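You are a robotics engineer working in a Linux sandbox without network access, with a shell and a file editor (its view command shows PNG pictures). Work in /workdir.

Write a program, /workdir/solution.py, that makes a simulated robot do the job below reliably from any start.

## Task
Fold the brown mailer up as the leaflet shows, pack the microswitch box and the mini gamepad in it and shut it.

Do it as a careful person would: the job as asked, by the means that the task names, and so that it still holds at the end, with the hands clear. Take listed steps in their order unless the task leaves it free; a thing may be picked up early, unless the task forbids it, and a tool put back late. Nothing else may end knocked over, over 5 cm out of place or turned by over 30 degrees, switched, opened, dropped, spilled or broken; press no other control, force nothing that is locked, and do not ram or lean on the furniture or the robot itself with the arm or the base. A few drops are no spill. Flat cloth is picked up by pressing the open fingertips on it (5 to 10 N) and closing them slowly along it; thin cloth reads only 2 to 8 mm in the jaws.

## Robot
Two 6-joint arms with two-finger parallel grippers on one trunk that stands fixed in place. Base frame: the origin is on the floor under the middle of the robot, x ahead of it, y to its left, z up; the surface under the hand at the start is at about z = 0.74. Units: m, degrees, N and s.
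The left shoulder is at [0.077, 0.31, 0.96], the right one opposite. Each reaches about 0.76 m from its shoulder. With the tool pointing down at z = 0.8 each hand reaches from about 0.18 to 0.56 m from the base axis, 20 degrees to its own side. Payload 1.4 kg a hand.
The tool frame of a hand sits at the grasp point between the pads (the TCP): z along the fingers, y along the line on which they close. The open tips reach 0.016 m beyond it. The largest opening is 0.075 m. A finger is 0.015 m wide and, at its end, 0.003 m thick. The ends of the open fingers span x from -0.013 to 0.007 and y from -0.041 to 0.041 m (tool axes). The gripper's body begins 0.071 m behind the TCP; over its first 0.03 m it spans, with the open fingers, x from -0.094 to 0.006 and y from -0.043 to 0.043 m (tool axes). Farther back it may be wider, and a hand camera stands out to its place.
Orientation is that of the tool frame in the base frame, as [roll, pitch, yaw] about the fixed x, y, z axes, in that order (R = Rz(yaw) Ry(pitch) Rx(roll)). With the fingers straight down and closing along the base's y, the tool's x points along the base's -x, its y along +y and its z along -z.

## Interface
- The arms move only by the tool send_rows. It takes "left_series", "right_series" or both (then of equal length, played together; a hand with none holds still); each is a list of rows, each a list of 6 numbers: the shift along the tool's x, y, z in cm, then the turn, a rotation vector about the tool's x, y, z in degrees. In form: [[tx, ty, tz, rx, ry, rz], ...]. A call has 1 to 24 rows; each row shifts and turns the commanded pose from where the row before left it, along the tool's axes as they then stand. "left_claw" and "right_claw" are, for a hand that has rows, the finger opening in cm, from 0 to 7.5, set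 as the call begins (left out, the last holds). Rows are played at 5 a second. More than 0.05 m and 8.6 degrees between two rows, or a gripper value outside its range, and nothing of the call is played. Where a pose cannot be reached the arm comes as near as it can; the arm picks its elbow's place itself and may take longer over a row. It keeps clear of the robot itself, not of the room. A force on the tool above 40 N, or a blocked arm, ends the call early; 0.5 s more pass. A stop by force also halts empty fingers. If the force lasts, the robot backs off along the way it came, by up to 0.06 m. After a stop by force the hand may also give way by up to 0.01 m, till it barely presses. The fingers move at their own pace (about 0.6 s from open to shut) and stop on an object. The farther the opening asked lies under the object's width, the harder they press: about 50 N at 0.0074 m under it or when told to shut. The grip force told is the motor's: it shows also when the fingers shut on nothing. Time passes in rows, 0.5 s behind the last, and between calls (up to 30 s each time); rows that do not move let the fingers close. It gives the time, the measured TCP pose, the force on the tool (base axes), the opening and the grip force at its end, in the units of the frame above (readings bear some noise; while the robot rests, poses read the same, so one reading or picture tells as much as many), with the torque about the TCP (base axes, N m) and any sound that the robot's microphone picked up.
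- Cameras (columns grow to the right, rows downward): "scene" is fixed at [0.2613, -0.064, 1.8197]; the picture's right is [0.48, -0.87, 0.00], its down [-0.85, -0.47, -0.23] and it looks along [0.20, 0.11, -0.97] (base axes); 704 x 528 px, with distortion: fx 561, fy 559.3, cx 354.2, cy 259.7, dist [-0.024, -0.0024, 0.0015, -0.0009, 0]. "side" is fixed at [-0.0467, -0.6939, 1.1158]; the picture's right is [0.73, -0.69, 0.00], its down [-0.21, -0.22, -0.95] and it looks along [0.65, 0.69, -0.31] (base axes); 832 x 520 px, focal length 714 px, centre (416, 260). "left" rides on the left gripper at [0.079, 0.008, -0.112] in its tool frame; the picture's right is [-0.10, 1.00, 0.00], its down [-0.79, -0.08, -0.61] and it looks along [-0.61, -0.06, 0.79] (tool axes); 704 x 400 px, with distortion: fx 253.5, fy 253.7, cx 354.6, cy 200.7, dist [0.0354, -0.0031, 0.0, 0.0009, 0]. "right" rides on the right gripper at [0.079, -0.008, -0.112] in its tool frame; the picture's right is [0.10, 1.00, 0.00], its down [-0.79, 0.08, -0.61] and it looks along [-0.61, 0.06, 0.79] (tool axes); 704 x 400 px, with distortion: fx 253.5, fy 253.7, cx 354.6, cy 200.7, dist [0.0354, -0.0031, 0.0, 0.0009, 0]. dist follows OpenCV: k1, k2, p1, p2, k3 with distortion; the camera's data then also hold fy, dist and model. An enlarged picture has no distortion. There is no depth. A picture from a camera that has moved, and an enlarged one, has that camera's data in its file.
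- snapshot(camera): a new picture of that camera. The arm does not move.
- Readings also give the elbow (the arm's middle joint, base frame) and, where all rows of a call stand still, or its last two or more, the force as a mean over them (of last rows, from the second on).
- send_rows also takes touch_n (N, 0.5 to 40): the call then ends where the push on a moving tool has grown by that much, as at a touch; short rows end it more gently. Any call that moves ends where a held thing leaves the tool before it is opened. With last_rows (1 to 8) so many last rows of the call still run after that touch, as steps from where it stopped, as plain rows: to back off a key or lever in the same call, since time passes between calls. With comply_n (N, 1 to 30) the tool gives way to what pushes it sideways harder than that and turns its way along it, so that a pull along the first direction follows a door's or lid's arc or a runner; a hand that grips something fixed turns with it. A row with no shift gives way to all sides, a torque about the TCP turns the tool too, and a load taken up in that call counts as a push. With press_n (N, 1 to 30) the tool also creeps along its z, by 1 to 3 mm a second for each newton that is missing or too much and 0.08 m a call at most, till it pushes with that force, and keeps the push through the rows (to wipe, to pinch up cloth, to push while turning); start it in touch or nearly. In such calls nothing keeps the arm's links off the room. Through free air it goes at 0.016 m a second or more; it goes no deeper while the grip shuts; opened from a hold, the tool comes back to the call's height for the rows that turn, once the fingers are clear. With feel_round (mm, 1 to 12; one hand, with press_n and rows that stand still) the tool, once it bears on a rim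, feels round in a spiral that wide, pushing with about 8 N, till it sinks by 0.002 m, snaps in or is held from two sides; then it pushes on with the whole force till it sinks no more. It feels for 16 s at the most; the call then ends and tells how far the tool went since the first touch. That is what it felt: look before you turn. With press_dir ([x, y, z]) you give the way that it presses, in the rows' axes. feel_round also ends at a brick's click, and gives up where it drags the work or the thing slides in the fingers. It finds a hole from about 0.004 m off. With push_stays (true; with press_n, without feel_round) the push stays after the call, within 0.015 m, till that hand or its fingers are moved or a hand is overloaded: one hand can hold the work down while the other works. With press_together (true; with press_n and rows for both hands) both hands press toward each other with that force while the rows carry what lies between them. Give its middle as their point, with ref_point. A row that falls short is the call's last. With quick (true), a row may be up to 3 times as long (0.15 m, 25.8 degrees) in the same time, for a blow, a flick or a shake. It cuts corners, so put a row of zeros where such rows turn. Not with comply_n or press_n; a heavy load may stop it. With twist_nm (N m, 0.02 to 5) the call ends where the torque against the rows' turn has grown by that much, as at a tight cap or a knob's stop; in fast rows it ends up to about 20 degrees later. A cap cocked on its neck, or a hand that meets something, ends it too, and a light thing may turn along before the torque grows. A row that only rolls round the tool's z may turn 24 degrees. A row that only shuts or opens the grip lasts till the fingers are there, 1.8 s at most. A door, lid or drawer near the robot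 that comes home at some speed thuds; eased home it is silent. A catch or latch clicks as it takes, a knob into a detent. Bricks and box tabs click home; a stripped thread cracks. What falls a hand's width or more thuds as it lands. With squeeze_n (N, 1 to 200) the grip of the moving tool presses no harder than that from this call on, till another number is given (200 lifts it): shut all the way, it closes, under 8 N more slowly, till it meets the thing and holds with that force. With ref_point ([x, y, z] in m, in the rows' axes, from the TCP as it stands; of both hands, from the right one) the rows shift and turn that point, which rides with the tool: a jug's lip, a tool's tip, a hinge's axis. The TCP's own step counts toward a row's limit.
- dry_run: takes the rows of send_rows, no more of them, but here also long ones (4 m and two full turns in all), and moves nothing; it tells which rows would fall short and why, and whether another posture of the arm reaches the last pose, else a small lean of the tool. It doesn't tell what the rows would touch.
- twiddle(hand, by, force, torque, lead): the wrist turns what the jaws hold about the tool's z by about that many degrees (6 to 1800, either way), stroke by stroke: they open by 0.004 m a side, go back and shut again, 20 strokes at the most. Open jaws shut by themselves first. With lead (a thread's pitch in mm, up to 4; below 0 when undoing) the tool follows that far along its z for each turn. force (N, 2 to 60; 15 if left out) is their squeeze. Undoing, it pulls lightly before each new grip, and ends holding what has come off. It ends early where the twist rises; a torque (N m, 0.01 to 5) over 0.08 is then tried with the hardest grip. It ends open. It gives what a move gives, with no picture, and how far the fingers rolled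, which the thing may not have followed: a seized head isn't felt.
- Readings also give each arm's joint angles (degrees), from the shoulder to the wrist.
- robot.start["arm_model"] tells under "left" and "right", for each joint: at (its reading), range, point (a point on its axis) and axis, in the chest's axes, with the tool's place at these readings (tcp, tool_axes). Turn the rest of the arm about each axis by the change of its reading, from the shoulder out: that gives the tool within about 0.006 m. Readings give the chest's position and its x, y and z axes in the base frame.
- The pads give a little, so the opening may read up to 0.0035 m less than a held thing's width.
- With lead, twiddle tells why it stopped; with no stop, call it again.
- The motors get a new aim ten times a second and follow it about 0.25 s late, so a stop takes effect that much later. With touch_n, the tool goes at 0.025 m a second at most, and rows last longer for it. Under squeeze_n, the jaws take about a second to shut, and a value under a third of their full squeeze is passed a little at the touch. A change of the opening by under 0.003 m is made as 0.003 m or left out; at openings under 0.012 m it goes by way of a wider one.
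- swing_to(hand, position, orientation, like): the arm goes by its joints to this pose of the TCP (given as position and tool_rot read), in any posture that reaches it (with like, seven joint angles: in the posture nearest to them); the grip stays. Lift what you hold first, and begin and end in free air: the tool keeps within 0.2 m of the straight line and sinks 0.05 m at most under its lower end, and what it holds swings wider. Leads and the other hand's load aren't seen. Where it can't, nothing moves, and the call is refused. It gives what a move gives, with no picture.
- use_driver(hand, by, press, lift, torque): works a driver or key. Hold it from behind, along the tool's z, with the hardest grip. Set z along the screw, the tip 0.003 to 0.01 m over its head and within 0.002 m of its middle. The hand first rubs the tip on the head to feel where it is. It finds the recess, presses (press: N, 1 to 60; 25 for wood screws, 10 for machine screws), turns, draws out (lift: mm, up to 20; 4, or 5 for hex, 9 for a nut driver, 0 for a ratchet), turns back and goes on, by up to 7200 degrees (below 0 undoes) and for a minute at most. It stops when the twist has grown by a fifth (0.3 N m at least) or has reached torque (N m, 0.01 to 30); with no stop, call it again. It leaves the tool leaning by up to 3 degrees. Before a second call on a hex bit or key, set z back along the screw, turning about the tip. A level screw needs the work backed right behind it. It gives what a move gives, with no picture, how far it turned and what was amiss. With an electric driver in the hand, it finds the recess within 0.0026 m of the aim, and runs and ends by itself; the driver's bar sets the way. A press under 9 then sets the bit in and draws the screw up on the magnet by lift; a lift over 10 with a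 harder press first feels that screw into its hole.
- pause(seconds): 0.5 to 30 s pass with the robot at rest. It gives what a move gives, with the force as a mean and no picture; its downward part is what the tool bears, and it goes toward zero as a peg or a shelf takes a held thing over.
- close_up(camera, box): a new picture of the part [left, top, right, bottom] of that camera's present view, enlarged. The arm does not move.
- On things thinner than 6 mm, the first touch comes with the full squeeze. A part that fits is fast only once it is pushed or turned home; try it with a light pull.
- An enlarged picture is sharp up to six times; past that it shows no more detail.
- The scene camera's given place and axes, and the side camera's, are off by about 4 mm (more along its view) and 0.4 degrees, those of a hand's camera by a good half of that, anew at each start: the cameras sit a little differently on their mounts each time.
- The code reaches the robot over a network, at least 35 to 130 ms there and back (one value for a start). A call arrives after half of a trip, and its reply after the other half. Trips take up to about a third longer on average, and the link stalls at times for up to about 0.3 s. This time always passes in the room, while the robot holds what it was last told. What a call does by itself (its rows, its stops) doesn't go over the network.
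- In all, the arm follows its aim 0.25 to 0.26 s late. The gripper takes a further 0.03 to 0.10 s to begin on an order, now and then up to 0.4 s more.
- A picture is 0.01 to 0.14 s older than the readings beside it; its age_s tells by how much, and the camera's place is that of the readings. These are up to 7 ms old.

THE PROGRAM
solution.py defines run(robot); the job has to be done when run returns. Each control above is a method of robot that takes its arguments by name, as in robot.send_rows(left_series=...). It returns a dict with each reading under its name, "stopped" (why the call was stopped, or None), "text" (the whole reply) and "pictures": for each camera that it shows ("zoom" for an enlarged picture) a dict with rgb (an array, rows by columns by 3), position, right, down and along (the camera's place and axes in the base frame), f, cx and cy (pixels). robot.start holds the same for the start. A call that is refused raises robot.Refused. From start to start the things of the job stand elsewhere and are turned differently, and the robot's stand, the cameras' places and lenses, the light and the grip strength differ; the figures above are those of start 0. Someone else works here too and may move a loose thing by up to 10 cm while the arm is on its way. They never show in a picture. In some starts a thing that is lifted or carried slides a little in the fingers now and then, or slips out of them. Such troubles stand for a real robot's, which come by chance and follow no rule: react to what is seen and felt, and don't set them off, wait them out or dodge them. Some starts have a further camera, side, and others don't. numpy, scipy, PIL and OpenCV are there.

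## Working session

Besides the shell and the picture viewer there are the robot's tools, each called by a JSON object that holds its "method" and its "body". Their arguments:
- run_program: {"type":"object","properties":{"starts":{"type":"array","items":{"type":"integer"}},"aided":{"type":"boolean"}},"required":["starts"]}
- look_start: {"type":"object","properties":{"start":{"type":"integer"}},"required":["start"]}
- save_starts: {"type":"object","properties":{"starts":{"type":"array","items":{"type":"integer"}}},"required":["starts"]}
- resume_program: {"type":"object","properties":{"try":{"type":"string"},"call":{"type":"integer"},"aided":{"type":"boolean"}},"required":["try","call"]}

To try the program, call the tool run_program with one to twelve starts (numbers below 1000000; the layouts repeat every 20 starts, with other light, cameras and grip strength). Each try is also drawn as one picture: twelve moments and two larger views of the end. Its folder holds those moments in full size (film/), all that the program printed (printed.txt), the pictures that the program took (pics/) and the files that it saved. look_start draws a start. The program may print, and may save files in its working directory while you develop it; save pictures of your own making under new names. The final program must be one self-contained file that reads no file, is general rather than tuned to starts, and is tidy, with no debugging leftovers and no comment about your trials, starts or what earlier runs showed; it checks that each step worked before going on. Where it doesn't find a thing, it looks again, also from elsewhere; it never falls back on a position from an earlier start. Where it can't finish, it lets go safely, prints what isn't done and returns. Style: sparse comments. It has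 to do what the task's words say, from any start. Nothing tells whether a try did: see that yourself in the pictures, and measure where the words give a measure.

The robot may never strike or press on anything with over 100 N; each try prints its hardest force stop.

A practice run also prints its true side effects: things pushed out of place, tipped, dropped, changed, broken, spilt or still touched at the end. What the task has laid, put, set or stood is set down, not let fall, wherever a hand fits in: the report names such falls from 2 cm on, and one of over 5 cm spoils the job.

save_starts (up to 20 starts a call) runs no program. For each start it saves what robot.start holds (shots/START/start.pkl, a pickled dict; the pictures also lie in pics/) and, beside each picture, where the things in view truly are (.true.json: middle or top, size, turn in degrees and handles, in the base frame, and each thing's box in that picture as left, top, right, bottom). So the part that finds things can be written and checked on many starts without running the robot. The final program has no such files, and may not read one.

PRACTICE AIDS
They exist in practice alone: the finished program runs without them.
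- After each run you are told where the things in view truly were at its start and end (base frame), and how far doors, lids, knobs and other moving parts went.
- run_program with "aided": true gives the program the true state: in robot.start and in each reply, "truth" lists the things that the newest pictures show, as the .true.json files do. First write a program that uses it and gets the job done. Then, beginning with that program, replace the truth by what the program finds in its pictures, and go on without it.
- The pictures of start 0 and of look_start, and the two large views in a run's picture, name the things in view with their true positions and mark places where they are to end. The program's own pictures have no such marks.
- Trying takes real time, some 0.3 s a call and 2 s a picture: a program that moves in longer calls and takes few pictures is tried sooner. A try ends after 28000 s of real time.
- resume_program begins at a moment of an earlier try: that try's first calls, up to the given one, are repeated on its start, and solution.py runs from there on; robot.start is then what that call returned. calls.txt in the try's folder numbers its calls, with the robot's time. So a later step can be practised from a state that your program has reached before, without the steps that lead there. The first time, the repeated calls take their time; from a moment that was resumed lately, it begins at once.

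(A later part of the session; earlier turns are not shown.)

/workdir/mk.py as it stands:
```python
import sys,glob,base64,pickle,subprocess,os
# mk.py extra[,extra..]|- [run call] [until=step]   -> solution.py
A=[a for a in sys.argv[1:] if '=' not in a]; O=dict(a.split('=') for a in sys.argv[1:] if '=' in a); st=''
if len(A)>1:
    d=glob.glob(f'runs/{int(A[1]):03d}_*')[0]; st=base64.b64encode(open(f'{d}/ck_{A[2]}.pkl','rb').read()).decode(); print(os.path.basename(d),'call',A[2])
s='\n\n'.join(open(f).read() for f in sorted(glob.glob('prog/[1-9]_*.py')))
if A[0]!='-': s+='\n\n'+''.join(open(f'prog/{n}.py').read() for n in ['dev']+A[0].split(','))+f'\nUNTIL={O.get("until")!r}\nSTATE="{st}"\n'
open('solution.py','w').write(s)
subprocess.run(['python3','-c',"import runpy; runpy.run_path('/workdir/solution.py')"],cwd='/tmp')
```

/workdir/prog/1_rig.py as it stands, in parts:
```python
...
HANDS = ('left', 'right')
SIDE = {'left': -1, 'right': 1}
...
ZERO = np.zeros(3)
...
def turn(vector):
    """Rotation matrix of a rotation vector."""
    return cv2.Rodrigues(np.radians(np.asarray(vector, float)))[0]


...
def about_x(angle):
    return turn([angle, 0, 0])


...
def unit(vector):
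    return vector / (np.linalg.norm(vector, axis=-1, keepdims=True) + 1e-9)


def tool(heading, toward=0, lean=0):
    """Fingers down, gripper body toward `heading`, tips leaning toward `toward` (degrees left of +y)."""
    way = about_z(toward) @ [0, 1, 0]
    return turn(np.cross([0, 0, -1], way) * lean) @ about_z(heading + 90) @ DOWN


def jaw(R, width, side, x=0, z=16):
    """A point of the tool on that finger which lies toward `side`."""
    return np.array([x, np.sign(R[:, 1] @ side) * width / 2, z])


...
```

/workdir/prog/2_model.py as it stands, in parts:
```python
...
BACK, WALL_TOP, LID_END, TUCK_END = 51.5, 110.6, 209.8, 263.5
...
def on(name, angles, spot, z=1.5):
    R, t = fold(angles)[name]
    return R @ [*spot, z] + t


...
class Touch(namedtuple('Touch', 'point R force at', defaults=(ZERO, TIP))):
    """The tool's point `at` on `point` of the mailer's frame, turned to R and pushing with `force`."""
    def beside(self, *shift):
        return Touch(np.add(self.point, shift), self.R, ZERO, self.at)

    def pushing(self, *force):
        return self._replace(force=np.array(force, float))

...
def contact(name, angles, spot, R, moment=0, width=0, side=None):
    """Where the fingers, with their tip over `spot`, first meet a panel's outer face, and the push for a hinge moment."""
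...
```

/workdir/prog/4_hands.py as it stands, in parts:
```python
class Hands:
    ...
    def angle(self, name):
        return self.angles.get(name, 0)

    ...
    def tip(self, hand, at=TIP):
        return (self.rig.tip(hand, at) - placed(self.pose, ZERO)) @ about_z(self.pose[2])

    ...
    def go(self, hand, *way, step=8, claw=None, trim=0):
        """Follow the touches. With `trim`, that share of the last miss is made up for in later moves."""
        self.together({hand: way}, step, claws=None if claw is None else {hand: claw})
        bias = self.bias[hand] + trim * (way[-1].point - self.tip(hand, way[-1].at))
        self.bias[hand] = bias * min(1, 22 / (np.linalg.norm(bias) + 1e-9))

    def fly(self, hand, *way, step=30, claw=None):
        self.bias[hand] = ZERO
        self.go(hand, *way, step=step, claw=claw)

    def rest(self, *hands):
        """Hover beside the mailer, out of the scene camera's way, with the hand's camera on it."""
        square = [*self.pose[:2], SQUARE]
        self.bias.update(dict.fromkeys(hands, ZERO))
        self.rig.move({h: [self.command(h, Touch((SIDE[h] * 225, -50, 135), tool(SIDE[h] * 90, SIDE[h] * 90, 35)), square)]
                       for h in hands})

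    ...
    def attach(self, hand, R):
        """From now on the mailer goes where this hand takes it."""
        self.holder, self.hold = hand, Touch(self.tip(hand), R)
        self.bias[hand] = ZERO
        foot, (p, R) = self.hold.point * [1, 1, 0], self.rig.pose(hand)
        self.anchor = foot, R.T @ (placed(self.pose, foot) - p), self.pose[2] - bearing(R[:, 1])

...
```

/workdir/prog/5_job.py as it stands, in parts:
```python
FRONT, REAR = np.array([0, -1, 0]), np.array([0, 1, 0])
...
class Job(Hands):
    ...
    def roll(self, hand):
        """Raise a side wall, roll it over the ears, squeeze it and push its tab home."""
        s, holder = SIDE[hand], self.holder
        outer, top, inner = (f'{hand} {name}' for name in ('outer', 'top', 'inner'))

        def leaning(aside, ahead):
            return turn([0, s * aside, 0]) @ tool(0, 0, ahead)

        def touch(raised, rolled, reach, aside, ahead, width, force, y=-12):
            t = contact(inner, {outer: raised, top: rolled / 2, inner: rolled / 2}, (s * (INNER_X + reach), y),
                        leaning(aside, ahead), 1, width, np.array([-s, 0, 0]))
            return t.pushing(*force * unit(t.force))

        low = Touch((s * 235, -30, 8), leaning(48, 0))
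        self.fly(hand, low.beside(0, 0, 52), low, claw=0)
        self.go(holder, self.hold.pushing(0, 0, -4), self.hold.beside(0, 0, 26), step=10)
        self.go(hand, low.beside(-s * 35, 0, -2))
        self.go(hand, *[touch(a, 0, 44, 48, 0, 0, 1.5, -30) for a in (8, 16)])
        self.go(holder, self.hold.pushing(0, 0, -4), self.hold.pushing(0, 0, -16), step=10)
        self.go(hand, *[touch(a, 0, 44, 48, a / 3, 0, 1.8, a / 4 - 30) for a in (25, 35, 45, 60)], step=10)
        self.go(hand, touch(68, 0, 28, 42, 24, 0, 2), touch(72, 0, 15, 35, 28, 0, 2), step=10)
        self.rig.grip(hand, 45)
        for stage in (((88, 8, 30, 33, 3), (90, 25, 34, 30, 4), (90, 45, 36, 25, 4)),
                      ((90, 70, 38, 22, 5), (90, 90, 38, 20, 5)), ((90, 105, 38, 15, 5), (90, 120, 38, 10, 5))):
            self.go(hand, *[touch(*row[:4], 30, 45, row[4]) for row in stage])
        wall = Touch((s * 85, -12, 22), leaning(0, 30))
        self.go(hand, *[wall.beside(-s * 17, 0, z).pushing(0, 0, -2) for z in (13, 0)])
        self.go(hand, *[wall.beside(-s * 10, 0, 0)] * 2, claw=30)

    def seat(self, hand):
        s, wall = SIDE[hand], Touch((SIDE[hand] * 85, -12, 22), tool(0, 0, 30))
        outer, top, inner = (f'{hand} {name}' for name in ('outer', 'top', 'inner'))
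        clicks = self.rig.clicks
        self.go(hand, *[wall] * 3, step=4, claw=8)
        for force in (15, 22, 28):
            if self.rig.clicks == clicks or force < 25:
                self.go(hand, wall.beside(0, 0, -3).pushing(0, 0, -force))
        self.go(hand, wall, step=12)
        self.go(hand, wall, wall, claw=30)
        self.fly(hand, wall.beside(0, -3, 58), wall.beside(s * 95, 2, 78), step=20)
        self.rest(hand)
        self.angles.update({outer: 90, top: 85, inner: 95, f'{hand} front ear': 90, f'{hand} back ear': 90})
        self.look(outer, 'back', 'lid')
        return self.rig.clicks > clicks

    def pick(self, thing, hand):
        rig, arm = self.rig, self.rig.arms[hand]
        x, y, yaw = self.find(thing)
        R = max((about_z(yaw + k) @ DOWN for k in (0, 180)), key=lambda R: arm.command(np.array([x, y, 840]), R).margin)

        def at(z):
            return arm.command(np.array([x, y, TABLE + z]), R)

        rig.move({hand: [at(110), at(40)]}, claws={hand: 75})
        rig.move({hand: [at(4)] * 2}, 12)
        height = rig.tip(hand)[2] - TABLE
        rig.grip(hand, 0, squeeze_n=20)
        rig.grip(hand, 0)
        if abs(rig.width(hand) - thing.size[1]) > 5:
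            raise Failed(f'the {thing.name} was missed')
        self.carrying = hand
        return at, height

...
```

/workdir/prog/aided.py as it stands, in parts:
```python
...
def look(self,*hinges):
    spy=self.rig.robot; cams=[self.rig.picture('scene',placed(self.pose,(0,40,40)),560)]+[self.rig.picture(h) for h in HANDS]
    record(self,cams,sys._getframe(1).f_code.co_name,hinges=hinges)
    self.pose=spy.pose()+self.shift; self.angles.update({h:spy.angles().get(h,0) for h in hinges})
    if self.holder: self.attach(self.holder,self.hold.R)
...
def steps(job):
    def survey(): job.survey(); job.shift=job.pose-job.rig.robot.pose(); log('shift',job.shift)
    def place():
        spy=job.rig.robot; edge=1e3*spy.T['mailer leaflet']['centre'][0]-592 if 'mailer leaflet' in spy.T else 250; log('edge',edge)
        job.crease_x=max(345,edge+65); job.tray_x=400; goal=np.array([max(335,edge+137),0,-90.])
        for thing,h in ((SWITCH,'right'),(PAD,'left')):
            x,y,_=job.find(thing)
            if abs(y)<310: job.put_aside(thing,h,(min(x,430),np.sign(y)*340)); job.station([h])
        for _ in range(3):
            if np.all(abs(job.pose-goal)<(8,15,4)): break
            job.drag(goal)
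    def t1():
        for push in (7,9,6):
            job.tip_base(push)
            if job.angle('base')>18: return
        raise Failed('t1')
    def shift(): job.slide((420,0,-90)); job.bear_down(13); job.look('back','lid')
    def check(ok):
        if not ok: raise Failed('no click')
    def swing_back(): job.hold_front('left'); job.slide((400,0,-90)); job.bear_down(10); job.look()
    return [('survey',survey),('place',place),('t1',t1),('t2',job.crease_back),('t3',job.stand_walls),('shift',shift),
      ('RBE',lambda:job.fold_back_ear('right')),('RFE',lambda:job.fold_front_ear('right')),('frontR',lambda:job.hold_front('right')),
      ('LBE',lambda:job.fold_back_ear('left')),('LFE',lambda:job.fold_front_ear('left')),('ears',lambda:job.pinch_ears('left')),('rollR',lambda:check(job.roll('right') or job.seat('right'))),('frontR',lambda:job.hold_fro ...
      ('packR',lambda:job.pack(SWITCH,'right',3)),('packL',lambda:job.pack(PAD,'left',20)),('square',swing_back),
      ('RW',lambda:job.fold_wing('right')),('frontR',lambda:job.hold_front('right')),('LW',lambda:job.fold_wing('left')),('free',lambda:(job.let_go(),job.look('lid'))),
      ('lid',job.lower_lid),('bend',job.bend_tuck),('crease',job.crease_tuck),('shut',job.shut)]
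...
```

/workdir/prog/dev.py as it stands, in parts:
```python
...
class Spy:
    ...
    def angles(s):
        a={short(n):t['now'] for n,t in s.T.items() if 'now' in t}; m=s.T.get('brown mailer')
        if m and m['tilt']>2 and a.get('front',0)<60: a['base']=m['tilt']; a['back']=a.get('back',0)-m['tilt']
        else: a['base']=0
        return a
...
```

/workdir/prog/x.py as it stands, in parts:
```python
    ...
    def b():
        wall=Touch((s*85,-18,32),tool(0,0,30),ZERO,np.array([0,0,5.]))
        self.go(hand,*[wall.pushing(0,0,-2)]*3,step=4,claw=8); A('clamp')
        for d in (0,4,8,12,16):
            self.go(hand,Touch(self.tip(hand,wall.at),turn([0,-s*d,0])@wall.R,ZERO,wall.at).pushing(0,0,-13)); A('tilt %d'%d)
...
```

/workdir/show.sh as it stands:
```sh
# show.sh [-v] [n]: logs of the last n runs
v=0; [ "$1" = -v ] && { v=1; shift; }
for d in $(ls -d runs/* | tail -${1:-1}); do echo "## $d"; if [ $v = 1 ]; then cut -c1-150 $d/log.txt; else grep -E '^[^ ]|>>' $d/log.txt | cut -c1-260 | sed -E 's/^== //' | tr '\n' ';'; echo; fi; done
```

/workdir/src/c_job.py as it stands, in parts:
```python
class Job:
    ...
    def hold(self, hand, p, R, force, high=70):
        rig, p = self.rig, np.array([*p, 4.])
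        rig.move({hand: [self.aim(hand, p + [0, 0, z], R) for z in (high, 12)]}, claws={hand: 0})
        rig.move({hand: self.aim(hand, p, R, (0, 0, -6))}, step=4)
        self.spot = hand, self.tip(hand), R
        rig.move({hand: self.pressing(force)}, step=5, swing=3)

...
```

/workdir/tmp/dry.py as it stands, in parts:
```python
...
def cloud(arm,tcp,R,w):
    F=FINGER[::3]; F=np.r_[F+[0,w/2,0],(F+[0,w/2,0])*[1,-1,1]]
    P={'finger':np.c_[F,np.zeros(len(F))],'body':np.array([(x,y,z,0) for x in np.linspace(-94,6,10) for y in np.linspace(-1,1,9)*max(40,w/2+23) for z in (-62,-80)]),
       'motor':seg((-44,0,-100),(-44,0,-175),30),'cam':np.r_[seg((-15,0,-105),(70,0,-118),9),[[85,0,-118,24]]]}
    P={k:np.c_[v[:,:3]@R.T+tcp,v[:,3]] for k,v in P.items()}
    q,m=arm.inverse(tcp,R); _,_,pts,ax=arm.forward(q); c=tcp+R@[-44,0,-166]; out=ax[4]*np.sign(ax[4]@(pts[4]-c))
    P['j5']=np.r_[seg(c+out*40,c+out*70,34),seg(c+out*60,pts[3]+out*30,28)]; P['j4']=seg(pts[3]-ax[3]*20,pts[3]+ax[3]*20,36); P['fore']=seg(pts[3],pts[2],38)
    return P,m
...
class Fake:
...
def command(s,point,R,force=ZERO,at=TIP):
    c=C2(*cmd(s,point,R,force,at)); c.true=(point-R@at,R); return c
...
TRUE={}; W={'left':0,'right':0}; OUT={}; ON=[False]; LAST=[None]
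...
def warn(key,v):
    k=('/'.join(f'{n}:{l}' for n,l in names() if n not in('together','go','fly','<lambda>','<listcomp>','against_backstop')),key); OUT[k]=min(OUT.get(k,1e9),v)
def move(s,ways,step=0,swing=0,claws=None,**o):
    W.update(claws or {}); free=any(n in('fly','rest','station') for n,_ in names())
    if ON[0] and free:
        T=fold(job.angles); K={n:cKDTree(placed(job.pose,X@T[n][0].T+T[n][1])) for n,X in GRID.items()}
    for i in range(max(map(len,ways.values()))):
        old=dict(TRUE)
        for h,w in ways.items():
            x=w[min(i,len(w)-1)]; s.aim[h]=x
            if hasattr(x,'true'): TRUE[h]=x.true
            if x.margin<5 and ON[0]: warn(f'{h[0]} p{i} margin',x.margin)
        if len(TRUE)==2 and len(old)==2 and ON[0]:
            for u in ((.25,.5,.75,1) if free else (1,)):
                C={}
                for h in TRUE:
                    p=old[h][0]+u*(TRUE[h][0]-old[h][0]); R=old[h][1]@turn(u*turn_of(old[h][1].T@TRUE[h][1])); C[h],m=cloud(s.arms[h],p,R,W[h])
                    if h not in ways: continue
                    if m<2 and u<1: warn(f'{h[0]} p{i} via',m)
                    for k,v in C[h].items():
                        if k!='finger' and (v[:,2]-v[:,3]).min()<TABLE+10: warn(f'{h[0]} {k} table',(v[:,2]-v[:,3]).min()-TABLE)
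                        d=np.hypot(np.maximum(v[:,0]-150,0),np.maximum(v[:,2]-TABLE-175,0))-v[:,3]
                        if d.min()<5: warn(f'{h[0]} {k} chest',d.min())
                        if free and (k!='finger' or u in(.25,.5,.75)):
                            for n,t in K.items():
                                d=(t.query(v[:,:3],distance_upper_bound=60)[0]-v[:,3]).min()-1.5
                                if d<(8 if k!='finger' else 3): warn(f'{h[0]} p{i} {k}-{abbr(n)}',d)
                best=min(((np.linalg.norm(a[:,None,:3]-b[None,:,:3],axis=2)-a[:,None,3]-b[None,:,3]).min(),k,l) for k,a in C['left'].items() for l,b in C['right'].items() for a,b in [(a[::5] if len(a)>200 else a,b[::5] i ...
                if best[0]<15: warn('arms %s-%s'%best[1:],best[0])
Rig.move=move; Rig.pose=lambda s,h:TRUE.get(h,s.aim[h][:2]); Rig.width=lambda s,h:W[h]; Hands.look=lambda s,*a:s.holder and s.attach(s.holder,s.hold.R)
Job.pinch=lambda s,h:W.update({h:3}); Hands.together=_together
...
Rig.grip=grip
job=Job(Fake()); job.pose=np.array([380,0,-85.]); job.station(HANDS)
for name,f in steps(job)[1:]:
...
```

{"method": "resume_program", "body": {"try": "074_start7", "call": 215, "aided": true}}

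```text
start 7: the program ran to its end; ended at 484 s after 6 calls; force stops 0; side effects: mailer front is still touched; mailer left side is still touched; mailer left inner is still touched; picture: runs/075_start7/film.png
truly, at the start (base frame, m): brown mailer middle [0.412, -0.028, 0.741], turned -83.0 degrees; microswitch box middle [0.514, -0.332, 0.748], turned -22.0 degrees; brown mailer inside top [0.416, -0.027, 0.743], turned -83.0 degrees; mini gamepad middle [0.439, 0.347, 0.748], turned -146.0 degrees; brown mailer right front ear middle [0.347, -0.145, 0.741], turned to -0.0 degrees (shut 90.0, open 0.0); brown mailer front wall middle [0.332, -0.038, 0.741], turned to 0.0 degrees (shut 90.0, open 0.0); brown mailer right outer wall middle [0.428, -0.145, 0.741], turned to -0.0 degrees (shut 90.0, open 0.0); brown mailer right wall top middle [0.432, -0.177, 0.741], turned to -0.0 degrees (shut 90.0, open 0.0); brown mailer right inner wall middle [0.436, -0.209, 0.741], turned to -0.0 degrees (shut 90.0, open 0.0); brown mailer left front ear middle [0.32, 0.069, 0.741], turned to -0.0 degrees (shut 90.0, open 0.0); brown mailer right back ear middle [0.505, -0.124, 0.741], turned to 0.0 degrees (shut 90.0, open 0.0); brown mailer back wall middle [0.493, -0.017, 0.741], turned to -0.0 degrees (shut 90.0, open 0.0); brown mailer left outer wall middle [0.397, 0.089, 0.741], turned to -0.0 degrees (shut 90.0, open 0.0); brown mailer left wall top middle [0.393, 0.122, 0.741], turned to -0.0 degrees (shut 90.0, open 0.0); brown mailer left back ear middle [0.477, 0.089, 0.741], turned to 0.0 degrees (shut 90.0, open 0.0); brown mailer right lid wing middle [0.584, -0.105, 0.741], turned to 0.0 degrees (shut 90.0, open 0.0)
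truly, at the end (base frame, m): brown mailer middle [0.411, -0.002, 0.741], turned -90.0 degrees; microswitch box middle [0.514, -0.332, 0.748], turned -22.0 degrees; brown mailer inside top [0.415, -0.002, 0.743], turned -90.0 degrees; mini gamepad middle [0.439, 0.347, 0.748], turned -146.0 degrees; brown mailer left front ear middle [0.382, 0.084, 0.77], turned to 89.9 degrees (shut 90.0, open 0.0); brown mailer left outer wall middle [0.411, 0.087, 0.771], turned to 90.5 degrees (shut 90.0, open 0.0); brown mailer left inner wall middle [0.411, 0.08, 0.772], turned to 89.5 degrees (shut 90.0, open 0.0); brown mailer left wall top middle [0.411, 0.083, 0.8], turned to 91.1 degrees (shut 90.0, open 0.0); brown mailer left back ear middle [0.441, 0.083, 0.77], turned to 89.9 degrees (shut 90.0, open 0.0); brown mailer front wall middle [0.359, -0.001, 0.771], turned to 90.1 degrees (shut 90.0, open 0.0); brown mailer right inner wall middle [0.41, -0.083, 0.773], turned to 98.9 degrees (shut 90.0, open 0.0); brown mailer right wall top middle [0.41, -0.087, 0.801], turned to 80.3 degrees (shut 90.0, open 0.0); brown mailer right outer wall middle [0.41, -0.09, 0.771], turned to 89.6 degrees (shut 90.0, open 0.0); brown mailer right back ear middle [0.44, -0.087, 0.77], turned to 89.4 degrees (shut 90.0, open 0.0); brown mailer left lid wing middle [0.465, 0.097, 0.851], turned to 0.0 degrees (shut 90.0, open 0.0); brown mailer back wall middle [0.463, -0.002, 0.771], turned to 88.7 degrees (shut 90.0, open 0.0)
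truly, parts that move: brown mailer right front ear turns from 90 (shut) to 0 (open) degrees: -0 at the start, -0 to -0 on the way, -0 at the end; brown mailer front wall turns from 90 (shut) to 0 (open) degrees: 0 at the start, 0 to 90.3 on the way, 90.1 at the end; brown mailer right outer wall turns from 90 (shut) to 0 (open) degrees: -0 at the start, -0 to 89.6 on the way, 89.6 at the end; brown mailer right wall top turns from 90 (shut) to 0 (open) degrees: -0 at the start, -0 to 80.3 on the way, 80.3 at the end; brown mailer right inner wall turns from 90 (shut) to 0 (open) degrees: -0 at the start, -0 to 99 on the way, 98.9 at the end; brown mailer left front ear turns from 90 (shut) to 0 (open) degrees: -0 at the start, -0 to 90.1 on the way, 89.9 at the end; brown mailer right back ear turns from 90 (shut) to 0 (open) degrees: 0 at the start, 0 to 89.4 on the way, 89.4 at the end; brown mailer back wall turns from 90 (shut) to 0 (open) degrees: -0 at the start, -0 to 88.7 on the way, 88.7 at the end
```

```bash
cd /workdir; grep -E '\*\*|ERR|==|>>' runs/075*/log.txt | cut -c1-170
```

```text
   ** clamp o 90.0 t 70.3 i 109.8 tab x 82.00 z 3.06 tip [-85.3 -10.3  22.3] w9.0 g24 0
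   ** tilt 0 o 90.0 t 70.4 i 109.7 tab x 81.99 z 3.05 tip [-83.2  -9.6  22.4] w9.0 g25 0
   ** tilt 4 o 90.4 t 73.2 i 107.0 tab x 81.99 z 2.69 tip [-81.7 -10.9  22.6] w9.0 g27 0
   ** tilt 8 o 90.4 t 78.2 i 102.1 tab x 81.95 z 2.13 tip [-82.3 -11.1  22. ] w10.5 g30 0
   >> heard: click
   ** tilt 12 o 90.5 t 84.5 i 96.0 tab x 82.05 z 1.39 tip [-83.5 -11.8  21.3] w12.9 g52 1
   ** tilt 16 o 90.5 t 91.0 i 89.6 tab x 82.14 z 0.63 tip [-84.6 -11.5  21.1] w15.2 g57 1
== 221 b t484 
```

```bash
cd /workdir
python3 - <<'E'
s=open('prog/5_job.py').read()
a=s.index("    def seat"); b=s.index("    def pick")
s=s[:a]+'''    def seat(self, hand):
        """Squeeze the rolled wall and tip the grip inward, so that the inner pad draws the tab down into its slot."""
        s, clicks = SIDE[hand], self.rig.clicks
        wall = Touch((s * 85, -18, 32), tool(0, 0, 30), ZERO, np.array([0, 0, 5.]))
        self.go(hand, *[wall.pushing(0, 0, -2)] * 3, step=4, claw=8)
        for tilt in (0, 5, 10, 14, 18, 22):
            if tilt < 15 or self.rig.clicks == clicks:
                self.go(hand, Touch(self.tip(hand, wall.at), turn([0, -s * tilt, 0]) @ wall.R, ZERO, wall.at).pushing(0, 0, -13))
        self.go(hand, wall, step=12)
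        self.go(hand, wall, wall, claw=30 if self.rig.clicks > clicks else 60)
        self.fly(hand, wall.beside(0, -3, 58), wall.beside(s * 95, 8, 78), step=20)
        self.rest(hand)
        self.angles.update({f'{hand} {name}': 90 for name in ('outer', 'top', 'inner', 'front ear', 'back ear')})
        self.look(f'{hand} outer', 'back', 'lid')
        return self.rig.clicks > clicks

'''+s[b:]
s=s.replace('''"""Raise a side wall, roll it over the ears, squeeze it and push its tab home."""''','''"""Raise a side wall and roll it over the ears, ending with the jaws astride it."""''')
open('prog/5_job.py','w').write(s)
s=open('prog/aided.py').read()
s=s.replace("('rollL',lambda:check(job.roll('left') or job.seat('left'))),","('rollL',lambda:job.roll('left')),('seatL',lambda:check(job.seat('left'))),")
open('prog/aided.py','w').write(s)
E
python3 mk.py aided 74 215
```

```text
074_start7 call 215
```

{"method": "resume_program", "body": {"try": "074_start7", "call": 215, "aided": true}}

```text
start 7: the program ran to its end; ended at 716 s after 151 calls; force stops 0; side effects: mailer lid is still touched; mailer flap is still touched; picture: runs/076_start7/film.png
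truly, at the start (base frame, m): brown mailer middle [0.412, -0.028, 0.741], turned -83.0 degrees; microswitch box middle [0.514, -0.332, 0.748], turned -22.0 degrees; brown mailer inside top [0.416, -0.027, 0.743], turned -83.0 degrees; mini gamepad middle [0.439, 0.347, 0.748], turned -146.0 degrees; brown mailer right front ear middle [0.347, -0.145, 0.741], turned to -0.0 degrees (shut 90.0, open 0.0); brown mailer front wall middle [0.332, -0.038, 0.741], turned to 0.0 degrees (shut 90.0, open 0.0); brown mailer right outer wall middle [0.428, -0.145, 0.741], turned to -0.0 degrees (shut 90.0, open 0.0); brown mailer right wall top middle [0.432, -0.177, 0.741], turned to -0.0 degrees (shut 90.0, open 0.0); brown mailer right inner wall middle [0.436, -0.209, 0.741], turned to -0.0 degrees (shut 90.0, open 0.0); brown mailer left front ear middle [0.32, 0.069, 0.741], turned to -0.0 degrees (shut 90.0, open 0.0); brown mailer right back ear middle [0.505, -0.124, 0.741], turned to 0.0 degrees (shut 90.0, open 0.0); brown mailer back wall middle [0.493, -0.017, 0.741], turned to -0.0 degrees (shut 90.0, open 0.0); brown mailer left outer wall middle [0.397, 0.089, 0.741], turned to -0.0 degrees (shut 90.0, open 0.0); brown mailer left wall top middle [0.393, 0.122, 0.741], turned to -0.0 degrees (shut 90.0, open 0.0); brown mailer left back ear middle [0.477, 0.089, 0.741], turned to 0.0 degrees (shut 90.0, open 0.0); brown mailer right lid wing middle [0.584, -0.105, 0.741], turned to 0.0 degrees (shut 90.0, open 0.0)
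truly, at the end (base frame, m): brown mailer middle [0.399, 0.0, 0.741], turned -88.0 degrees; microswitch box middle [0.398, -0.004, 0.751], turned 91.0 degrees; brown mailer inside top [0.403, 0.0, 0.743], turned -88.0 degrees; mini gamepad middle [0.4, 0.004, 0.768], turned 92.0 degrees; brown mailer back wall middle [0.45, 0.002, 0.771], turned to 90.7 degrees (shut 90.0, open 0.0); brown mailer tuck flap middle [0.345, -0.002, 0.86], turned to 42.3 degrees (shut 90.0, open 0.0); brown mailer lid middle [0.41, 0.0, 0.831], turned to 51.5 degrees (shut 90.0, open 0.0); brown mailer front wall middle [0.348, -0.002, 0.771], turned to 90.7 degrees (shut 90.0, open 0.0); brown mailer right inner wall middle [0.401, -0.081, 0.773], turned to 98.5 degrees (shut 90.0, open 0.0); brown mailer right lid wing middle [0.399, -0.078, 0.814], turned to 88.0 degrees (shut 90.0, open 0.0); brown mailer right wall top middle [0.401, -0.085, 0.801], turned to 80.7 degrees (shut 90.0, open 0.0); brown mailer right outer wall middle [0.401, -0.088, 0.771], turned to 89.6 degrees (shut 90.0, open 0.0); brown mailer left lid wing middle [0.394, 0.078, 0.814], turned to 88.0 degrees (shut 90.0, open 0.0); brown mailer left inner wall middle [0.396, 0.081, 0.771], turned to 85.5 degrees (shut 90.0, open 0.0); brown mailer left wall top middle [0.396, 0.085, 0.8], turned to 93.8 degrees (shut 90.0, open 0.0); brown mailer right front ear middle [0.373, -0.086, 0.769], turned to 89.5 degrees (shut 90.0, open 0.0)
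truly, parts that move: brown mailer right front ear turns from 90 (shut) to 0 (open) degrees: -0 at the start, -0 to 89.5 on the way, 89.5 at the end; brown mailer front wall turns from 90 (shut) to 0 (open) degrees: 0 at the start, 0 to 91.4 on the way, 90.7 at the end; brown mailer right outer wall turns from 90 (shut) to 0 (open) degrees: -0 at the start, -0 to 89.6 on the way, 89.6 at the end; brown mailer right wall top turns from 90 (shut) to 0 (open) degrees: -0 at the start, -0 to 80.7 on the way, 80.7 at the end; brown mailer right inner wall turns from 90 (shut) to 0 (open) degrees: -0 at the start, -0 to 98.9 on the way, 98.5 at the end; brown mailer left front ear turns from 90 (shut) to 0 (open) degrees: -0 at the start, -0 to 89.9 on the way, 89.5 at the end; brown mailer right back ear turns from 90 (shut) to 0 (open) degrees: 0 at the start, 0 to 89.5 on the way, 89.5 at the end; brown mailer back wall turns from 90 (shut) to 0 (open) degrees: -0 at the start, -0 to 91.3 on the way, 90.7 at the end
```

```bash
cd /workdir; sh show.sh
```

```text
## runs/076_start7
   >> heard: click;227 seatL t491 ;253 packR t532 ;285 packL t581 ;296 square t595 ;307 RW t615 ;317 frontR t629 ;328 LW t650 ;335 free t658 ;349 lid t681 ;362 bend t705 ;   >> right hand out of reach, approached as far as the arm can: row 13 (row 13: the arm would meet the other arm; short by 0.006 m and 1.0 degrees);ERR Failed('an arm was stopped on its way') [('crease_tuck', 1064), ('against_backstop', 1019), ('together', 1155), ('together', 537), ('move', 251)];end back=91 front=91 LBE=90 LFE=90 LI=86 LO=90 LT=94 LW=88 lid=52 RBE=90 RFE=90 RI=98 RO=90 RT=81 RW=88 tuck=42 |399 0 -88;
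```

```bash
cd /workdir; sh show.sh -v | sed -n '/== 349/,$p' | cut -c1-150; timeout 500 python3 tmp/dry.py from=RFE 2>&1 | tail -50
```

```text
== 349 lid t681 
  set_backstop l(0 63 60)e(2 0 -4)F(3 3 -2)w0 
  set_backstop l(0 53 60)e(1 -4 -2)F(-2 -4 1)w0 lid=44
  bend_tuck r(2 -33 178)e(-3 4 0)F(-4 2 0)w0 
  bend_tuck r(2 -90 67)e(0 2 -3)F(1 1 -5)w0 l(0 53 60)e(1 -4 -2)F(-1 -2 0)w0 lid=84
  bend_tuck r(2 -77 39)e(-5 2 1)F(-1 5 -8)w0 l(0 53 60)e(0 0 1)F(-1 -5 -4)w0 lid=86 tuck=47
  bend_tuck r(2 -67 133)e(0 5 3)F(-4 4 2)w0 l(0 53 60)e(2 1 1)F(-1 0 0)w0 lid=54 tuck=21
  bend_tuck r(2 -97 141)e(2 2 0)F(3 -4 2)w0 
  clear_backstop l(-140 53 150)e(1 1 2)F(-1 1 3)w0 
== 362 bend t705 
  set_backstop l(0 63 60)e(1 -1 -5)F(0 0 -2)w0 
  set_backstop l(0 53 60)e(3 0 1)F(-1 -3 2)w0 
  crease_tuck r(0 -95 134)e(-1 4 -1)F(-3 3 -1)w0 
   >> right hand out of reach, approached as far as the arm can: row 13 (row 13: the arm would meet the other arm; short by 0.006 m and 1.0 degrees)
ERR Failed('an arm was stopped on its way') [('crease_tuck', 1064), ('against_backstop', 1019), ('together', 1155), ('together', 537), ('move', 251)]
end back=91 front=91 LBE=90 LFE=90 LI=86 LO=90 LT=94 LW=88 lid=52 RBE=90 RFE=90 RI=98 RO=90 RT=81 RW=88 tuck=42 |399 0 -88
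RFE fold_front_ear:821/fold_flap:796 r p0 j5-tuck 6
frontR hold_front:779 arms body-finger 12
frontR hold_front:781 arms finger-finger 8
frontR hold_front:783/let_go:588 arms finger-finger 8
frontR hold_front:783/let_go:590 arms finger-finger 9
LBE fold_back_ear:812/fold_flap:795 l cam table 6
LBE fold_back_ear:812/fold_flap:796 l p0 finger-back 0
LBE fold_back_ear:812/fold_flap:796 l cam table 8
LFE fold_front_ear:821/fold_flap:796 l p0 j5-tuck 6
ears pinch_ears:846/draw_back_up:834 l p0 finger-lid 0
ears pinch_ears:846/draw_back_up:834 l p0 finger-tuck -0
ears pinch_ears:846/draw_back_up:834 l p0 body-tuck -1
ears pinch_ears:846/draw_back_up:834 l p0 finger-LW 1
ears pinch_ears:846/draw_back_up:834 l p0 body-lid 2
ears pinch_ears:846/draw_back_up:834 l p0 body-LW 2
Traceback (most recent call last):
  File "/workdir/tmp/dry.py", line 71, in <module>
    ON[0]=ON[0] or name==O.get('from','place'); f()
                                                ~^^
  File "solution.py", line 1204, in <lambda>
  File "solution.py", line 1200, in check
Failed: no click
```

View /workdir/runs/076_start7/film.png

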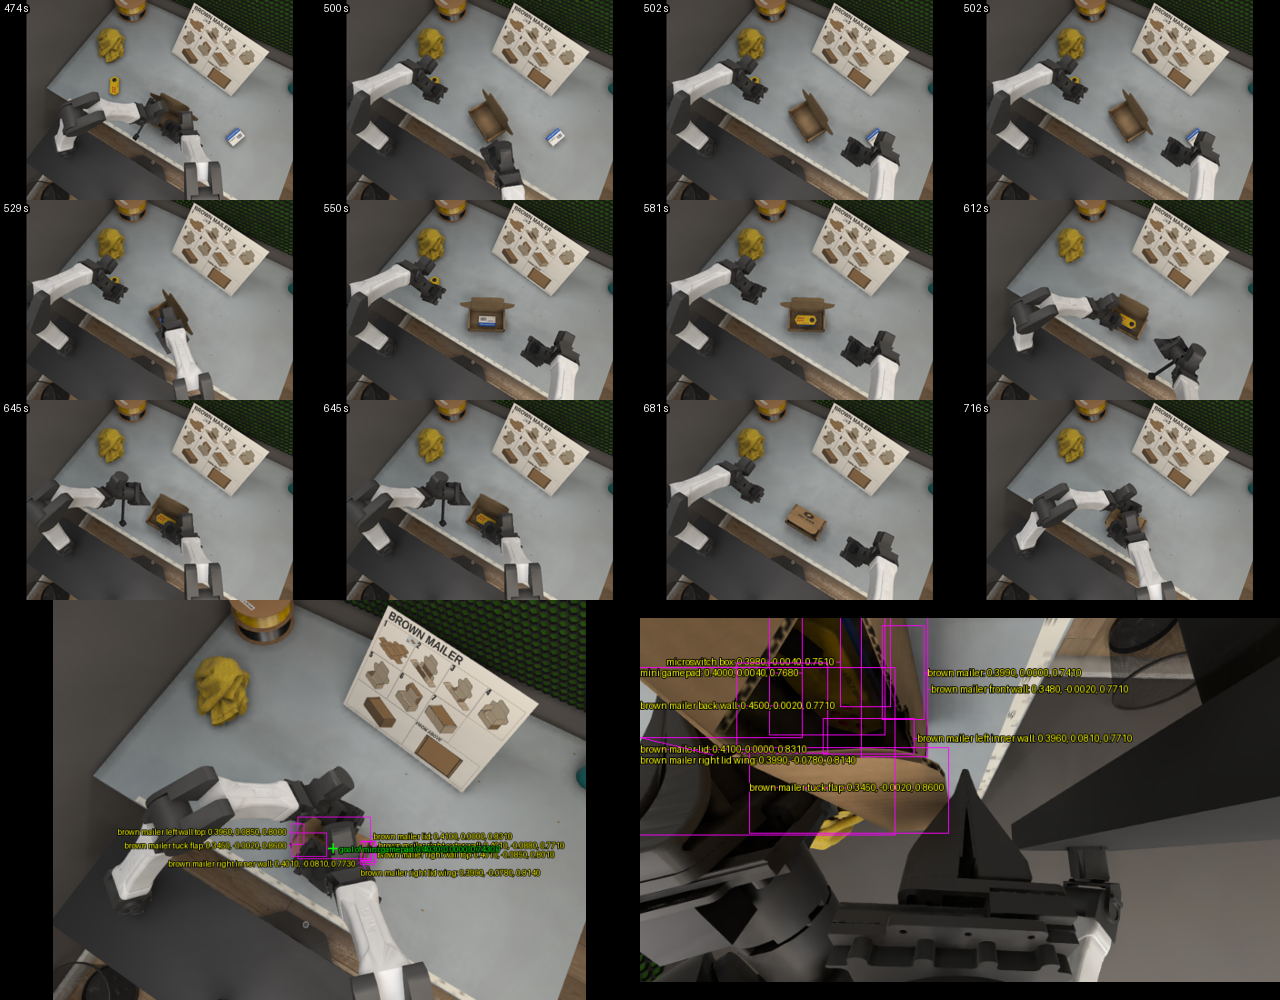

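```bash
cd /workdir; sed -n 1,40p tmp/dry.py; grep -n "def finish" -A32 dev/h8.py | cut -c1-220
```

```text
# offline run of solution.py (aided build) with an ideal robot. usage: dry.py [edge=250] [from=step] [to=step]
import sys,os,pickle,traceback
os.chdir('/tmp'); O=dict(a.split('=') for a in sys.argv[1:])
exec(compile(open('/workdir/solution.py').read(),'solution.py','exec'))
from scipy.spatial import cKDTree
log=lambda *a:None; st=pickle.load(open('/workdir/shots/7/start.pkl','rb'))
def seg(a,b,r):
    a,b=np.array(a,float),np.array(b,float); n=int(np.linalg.norm(b-a)/max(4,r*.5))+2
    return np.c_[np.linspace(a,b,n),np.full(n,r)]
def cloud(arm,tcp,R,w):
    F=FINGER[::3]; F=np.r_[F+[0,w/2,0],(F+[0,w/2,0])*[1,-1,1]]
    P={'finger':np.c_[F,np.zeros(len(F))],'body':np.array([(x,y,z,0) for x in np.linspace(-94,6,10) for y in np.linspace(-1,1,9)*max(40,w/2+23) for z in (-62,-80)]),
       'motor':seg((-44,0,-100),(-44,0,-175),30),'cam':np.r_[seg((-15,0,-105),(70,0,-118),9),[[85,0,-118,24]]]}
    P={k:np.c_[v[:,:3]@R.T+tcp,v[:,3]] for k,v in P.items()}
    q,m=arm.inverse(tcp,R); _,_,pts,ax=arm.forward(q); c=tcp+R@[-44,0,-166]; out=ax[4]*np.sign(ax[4]@(pts[4]-c))
    P['j5']=np.r_[seg(c+out*40,c+out*70,34),seg(c+out*60,pts[3]+out*30,28)]; P['j4']=seg(pts[3]-ax[3]*20,pts[3]+ax[3]*20,36); P['fore']=seg(pts[3],pts[2],38)
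    return P,m
GRID={}
for n,p in PANELS.items():
    P=p.outline; g=np.stack(np.meshgrid(np.arange(P[:,0].min(),P[:,0].max(),4),np.arange(P[:,1].min(),P[:,1].max(),4)),-1).reshape(-1,2)
    g=g[[cv2.pointPolygonTest(P,(float(a),float(b)),False)>=0 for a,b in g]]; GRID[n]=np.r_[np.c_[g,np.full(len(g),1.5)],EDGES[n][0]]
class Fake:
    start=dict(st,truth=[],text=''); Refused=Exception; n=0
    T={'mailer leaflet':{'centre':[(float(O.get('edge',250))+592)/1e3]}}
    def show(s,*a): return ''
    def __getattr__(s,k): return lambda **a:dict(Fake.start,pictures={},stopped=None)
class C2(Command): pass
cmd=Arm.command
def command(s,point,R,force=ZERO,at=TIP):
    c=C2(*cmd(s,point,R,force,at)); c.true=(point-R@at,R); return c
Arm.command=command
TRUE={}; W={'left':0,'right':0}; OUT={}; ON=[False]; LAST=[None]
def names(): return [(f.name,f.lineno) for f in traceback.extract_stack() if f.filename=='solution.py']
def warn(key,v):
    k=('/'.join(f'{n}:{l}' for n,l in names() if n not in('together','go','fly','<lambda>','<listcomp>','against_backstop')),key); OUT[k]=min(OUT.get(k,1e9),v)
def move(s,ways,step=0,swing=0,claws=None,**o):
    W.update(claws or {}); free=any(n in('fly','rest','station') for n,_ in names())
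    if ON[0] and free:
        T=fold(job.angles); K={n:cKDTree(placed(job.pose,X@T[n][0].T+T[n][1])) for n,X in GRID.items()}
    for i in range(max(map(len,ways.values()))):
17:def finish(job,A='left',B='right'):
18-    rig=job.rig; s=SIDE[B]; TA=Tracer(job,A); TB=Tracer(job,B)
19-    def b(L,t,M=0,d=42):
20-        back=np.interp(L+t,(90,170),(20,35))
21-        return contact('tuck',{'back':90,'lid':L,'tuck':t},(-s*3,209.8+d),turn([back,0,0])@tool(s*90,s*90,38),moment=M)
22-    def go(states,tag,step=8): TB.go([b(*x[:3]) for x in states],tag,step,gain=0,other={A:[job.aim(A,*stop(s,x[3])) for x in states]}); rep(job,A,'   A',stop(s)[3])
23-    TA.free([off(stop(s),d) for d in ([0,12,45],[0,10,0])],'behind'); TA.go(stop(s),'stop',5,gain=0)
24-    TB.free([off(b(50,0),[s*20,-20,30]),off(b(50,0),[0,0,8])],'above',claw=0)
25-    go([(60,0,30,0),(75,0,50,0),(87,3,60,0)],'shut',12)
26-    go([(86,20,250,1),(86,40,300,3),(86,50,300,4)],'fold')
27-    def e(L,t,back,F,below=22):
28-        p=on('tuck',{'back':90,'lid':L,'tuck':t},(0,263.5)); d=np.array([0,51.5,62])-p; R=turn([back,0,0])@tool(s*90,s*90,38)
29-        return p,R,F*d/np.linalg.norm(d),jaw(R,2*np.interp(below,(0,26,61),(2,7,23)),(0,1,0),-below*.4,16-below)
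30-    def push(states,tag): TB.go([e(*x) for x in states],tag,8,gain=0,other={A:[job.aim(A,*stop(s,x[3]*.7)) for x in states]}); rep(job,A,'   A',stop(s)[3])
31-    go([(80,35,0,1),(65,28,0,0),(52,24,0,0)],'rel',12)
32-    TB.free([off(b(52,24),[0,-30,8]),off(e(54,27,0,0),[0,-15,0])],'front',step=15); save(job,'bent')
33-    push([(54,27,-3,2),(52,35,-3,8),(50,48,-3,10)],'start'); see(job,'side',(0,0,80),.45)
34-    push([(48,62,0,8),(46,80,0,7)],'up'); see(job,'side',(0,0,80),.45)
35-    push([(44,100,5,6),(42,120,10,6)],'crease'); see(job,'side',(0,0,80),.45)
36-    push([(46,95,5,2),(50,62,5,0)],'relax'); TB.free(off(e(50,62,5,0),[0,-12,0]),'clear'); save(job,'creased')
37-    TB.free([off(b(50,62,0,38),[0,-25,4]),off(b(50,62,0,38),[0,-6,3])],'face',step=15)
38-    go([(52,70,60,0),(52,85,120,2),(52,100,180,3),(52,118,240,4)],'in'); see(job,'side',(0,0,80),.45)
39-    go([(58,117,200,4),(64,114,150,3)],'down'); see(job,'side',(0,0,80),.45); save(job,'tucked')
40-    TB.free([off(b(64,114),[0,-15,8]),off(b(64,114),[s*10,-15,60])],'away',step=15,other={A:job.aim(A,*stop(s))})
41-    c=lambda L,f:(*contact('lid',{'back':90,'lid':L},(s*15,195),turn([20,0,0])@tool(s*90,s*90,38))[:2],np.array([0,0,-f]),TP)
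42-    TB.free(off(c(58,0),[0,0,8]),'over')
43-    for Ls,f in (((66,74,82),3),((90,),6),((90,),14)): TB.go([c(L,f) for L in Ls],'close',6,gain=0)
44-    rig.robot.pause(seconds=5); see(job,'side',(0,0,80),.45)
45-    TB.free([c(90,0),off(c(90,0),[s*20,0,50]),off(c(90,0),[s*140,0,90])],'clear',step=15,other={A:[job.aim(A,*off(stop(s),d)) for d in ([0,10,0],[-s*40,10,40],[-s*140,0,90])]})
46-    rig.robot.pause(seconds=10); see(job,'side',(0,0,80),.45); rep(job,B,'end')
```

```bash
cd /workdir; python3 - <<'E'
s=open('tmp/dry.py').read()
s=s.replace("""        if len(TRUE)==2 and len(old)==2 and ON[0]:
""","""        if len(TRUE)==2 and len(old)==2 and ON[0]:
            C={h:cloud(s.arms[h],*s.aim[h][:2],W[h])[0] for h in TRUE}
            best=min(((np.linalg.norm(a[:,None,:3]-b[None,:,:3],axis=2)-a[:,None,3]-b[None,:,3]).min(),k,l) for k,a in C['left'].items() for l,b in C['right'].items() for a,b in [(a[::5] if len(a)>200 else a,b[::5] if len(b)>200 else b)])
            if best[0]<30: warn('CMD arms %s-%s'%best[1:],best[0])
""")
s=s.replace("job=Job(Fake())","_seat=Job.seat; Job.seat=lambda s,*a:_seat(s,*a) or True\njob=Job(Fake())")
s=s.replace("Hands.look=lambda s,*a:s.holder and s.attach(s.holder,s.hold.R)","Hands.look=lambda s,*a:(s.holder and s.attach(s.holder,s.hold.R),s.angles.update(back=81) if sys._getframe(1).f_code.co_name in('pinch_ears','fold_flap') and a!=('front','back') and not s.angle('right outer') else 0)")
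open('tmp/dry.py','w').write(s)
E
python3 mk.py aided; timeout 550 python3 tmp/dry.py from=t1 2>&1 | grep -E 'CMD|margin|chest|Err|Fail'
```

```text
t1 t1:1195/tip_base:696/lift_edge:681 CMD arms fore-j5 14
t1 t1:1195/tip_base:696/lift_edge:687 CMD arms fore-j5 15
rollR seat:912 CMD arms j5-j5 -23
seatL seat:912 CMD arms j5-j5 3
lid lower_lid:1005 r motor chest 2
bend bend_tuck:1045 CMD arms j4-body 25
bend bend_tuck:1048 CMD arms j4-body 27
crease crease_tuck:1060 CMD arms j4-body 30
crease crease_tuck:1064 CMD arms j4-body 3
crease crease_tuck:1064 CMD arms body-finger 1
crease crease_tuck:1064 CMD arms motor-finger -7
crease crease_tuck:1065 CMD arms body-body 8
shut shut:1079 CMD arms body-finger 3
shut shut:1080 CMD arms body-finger 1
shut shut:1088 CMD arms body-finger 16
shut shut:1089 CMD arms body-body 25
shut shut:1091 CMD arms body-body 23
```

```bash
cd /workdir; cat > tmp/clr.py <<'E'
import sys; sys.argv=['x']; src=open('/workdir/tmp/dry.py').read(); exec(src[:src.index('TRUE={}')])
job=Job(Fake())
def clr(L,R,pose,wl=0,wr=0):
    job.pose=np.array(pose,float); c={'left':job.command('left',L),'right':job.command('right',R)}; C={h:cloud(job.rig.arms[h],*c[h][:2],w)[0] for h,w in zip(HANDS,(wl,wr))}
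    best=min(((np.linalg.norm(a[:,None,:3]-b[None,:,:3],axis=2)-a[:,None,3]-b[None,:,3]).min(),k,l) for k,a in C['left'].items() for l,b in C['right'].items() for a,b in [(a[::5] if len(a)>200 else a,b[::5] if len(b)>200 else b)])
    return '%3.0f %s-%s m%.0f/%.0f'%(*best,c['left'].margin,c['right'].margin)
E
cat > tmp/c1.py <<'E'
exec(open('/workdir/tmp/clr.py').read())
for hl in (32,):
  for lean in (15,22,30,38,45):
    print(lean,[clr(Touch((-84,9,8),tool(0,0,hl)).pushing(0,0,-16),Touch(np.array([85,-18,32.]),turn([0,-t,0])@tool(0,0,lean),ZERO,np.array([0,0,5.])).pushing(0,0,-13),(420,0,-90),3,9) for t in (0,10,14,18)])
def stop(f,l,b=14):
    t=contact('back',{'back':90},(0,BACK+40),about_x(b)@tool(-90,-90,l)); return t._replace(point=t.point*[0,1,1]).pushing(0,-f,-.7*f)
def edge(lid,tuck,lean,force,l):
    point,R=on('tuck',{'back':90,'lid':lid,'tuck':tuck},(0,TUCK_END)),about_x(lean)@tool(90,90,l); return Touch(point,R,force*unit([0,BACK,62]-point),jaw(R,12.5,REAR,-9,-6))
def face(lid,tuck,m,l): return contact('tuck',{'back':90,'lid':lid,'tuck':tuck},(-3,LID_END+42),about_x(np.interp(lid+tuck,(90,170),(20,35)))@tool(90,90,l),m)
for a,b,c in ((42,38,14),(50,46,14),(52,50,14),(52,50,6),(56,52,10)):
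    print(a,b,c,[clr(stop(r[4],a,c),edge(*r[:4],b),(400,0,-90)) for r in ((50,48,-3,10,7),(46,80,0,7,5),(42,120,10,6,4))],clr(stop(4,a,c),face(52,118,240,b),(400,0,-90)))
E
python3 tmp/c1.py
```

```text
15 [' 59 j5-j5 m56/59', ' 26 j5-j5 m56/51', ' 14 j5-j5 m56/48', '  3 j5-j5 m56/45']
22 [' 53 j5-j5 m56/63', ' 18 j5-j5 m56/59', '  4 j5-j5 m56/56', '-10 j5-j5 m56/53']
30 [' 53 j5-j5 m56/55', ' 18 j5-j5 m56/62', '  4 j5-j5 m56/64', '-11 j5-j5 m56/61']
38 [' 59 j5-j5 m56/47', ' 27 j5-j5 m56/54', ' 14 j5-j5 m56/57', '  2 j5-j5 m56/57']
45 [' 69 j5-j5 m56/41', ' 40 j5-j5 m56/48', ' 29 j5-j5 m56/50', ' 19 j5-j5 m56/53']
42 38 14 ['  2 body-finger m57/58', '  2 body-finger m58/57', ' -7 motor-finger m58/55']   3 body-finger m58/35
50 46 14 ['  3 body-finger m50/52', '  3 body-finger m51/51', '  1 body-finger m51/50']   4 body-finger m51/31
52 50 14 ['  1 body-finger m48/49', '  2 body-finger m49/48', '  2 body-finger m49/48']   4 body-finger m49/29
52 50 6 ['  6 body-finger m44/49', '  9 body-finger m45/48', '  2 body-finger m45/48']   6 body-finger m45/29
56 52 10 ['  6 body-finger m43/47', '  8 body-finger m43/47', '  2 body-finger m44/47']   7 body-finger m44/29
```

```bash
cd /workdir; python3 - <<'E'
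s=open('tmp/c1.py').read()
a=s.index('for hl in'); b=s.index('def stop')
s=s[:a]+s[b:]
s=s.replace("t=contact('back',{'back':90},(0,BACK+40),about_x(b)@tool(-90,-90,l)); return t._replace(point=t.point*[0,1,1]).pushing(0,-f,-.7*f)","return Touch(np.array([0,55.,47]),about_x(b)@tool(-90,-90,l)).pushing(0,-f,-.3*f)")
s=s.replace("((42,38,14),(50,46,14),(52,50,14),(52,50,6),(56,52,10))","((42,38,-5),(42,38,-15),(42,38,-25),(48,42,-15),(48,42,-25),(35,38,-25))")
open('tmp/c1.py','w').write(s)
E
python3 tmp/c1.py
```

```text
42 38 -5 [' 12 body-finger m46/58', ' 10 body-body m47/57', '  4 body-body m47/55']  30 body-finger m47/35
42 38 -15 [' 31 body-body m33/58', ' 26 body-body m35/57', ' 15 body-body m37/55']  43 finger-finger m37/35
42 38 -25 [' 50 body-finger m14/58', ' 49 body-body m16/57', ' 29 finger-finger m18/55']  54 finger-finger m18/35
48 42 -15 [' 36 body-finger m37/55', ' 32 body-body m38/54', ' 19 body-body m38/52']  45 finger-finger m38/33
48 42 -25 [' 54 finger-finger m24/55', ' 54 finger-finger m26/54', ' 30 finger-finger m28/52']  55 finger-finger m28/33
35 38 -25 [' 46 body-body m0/58', ' 45 body-body m2/57', ' 28 finger-finger m4/55']  52 finger-finger m4/35
```

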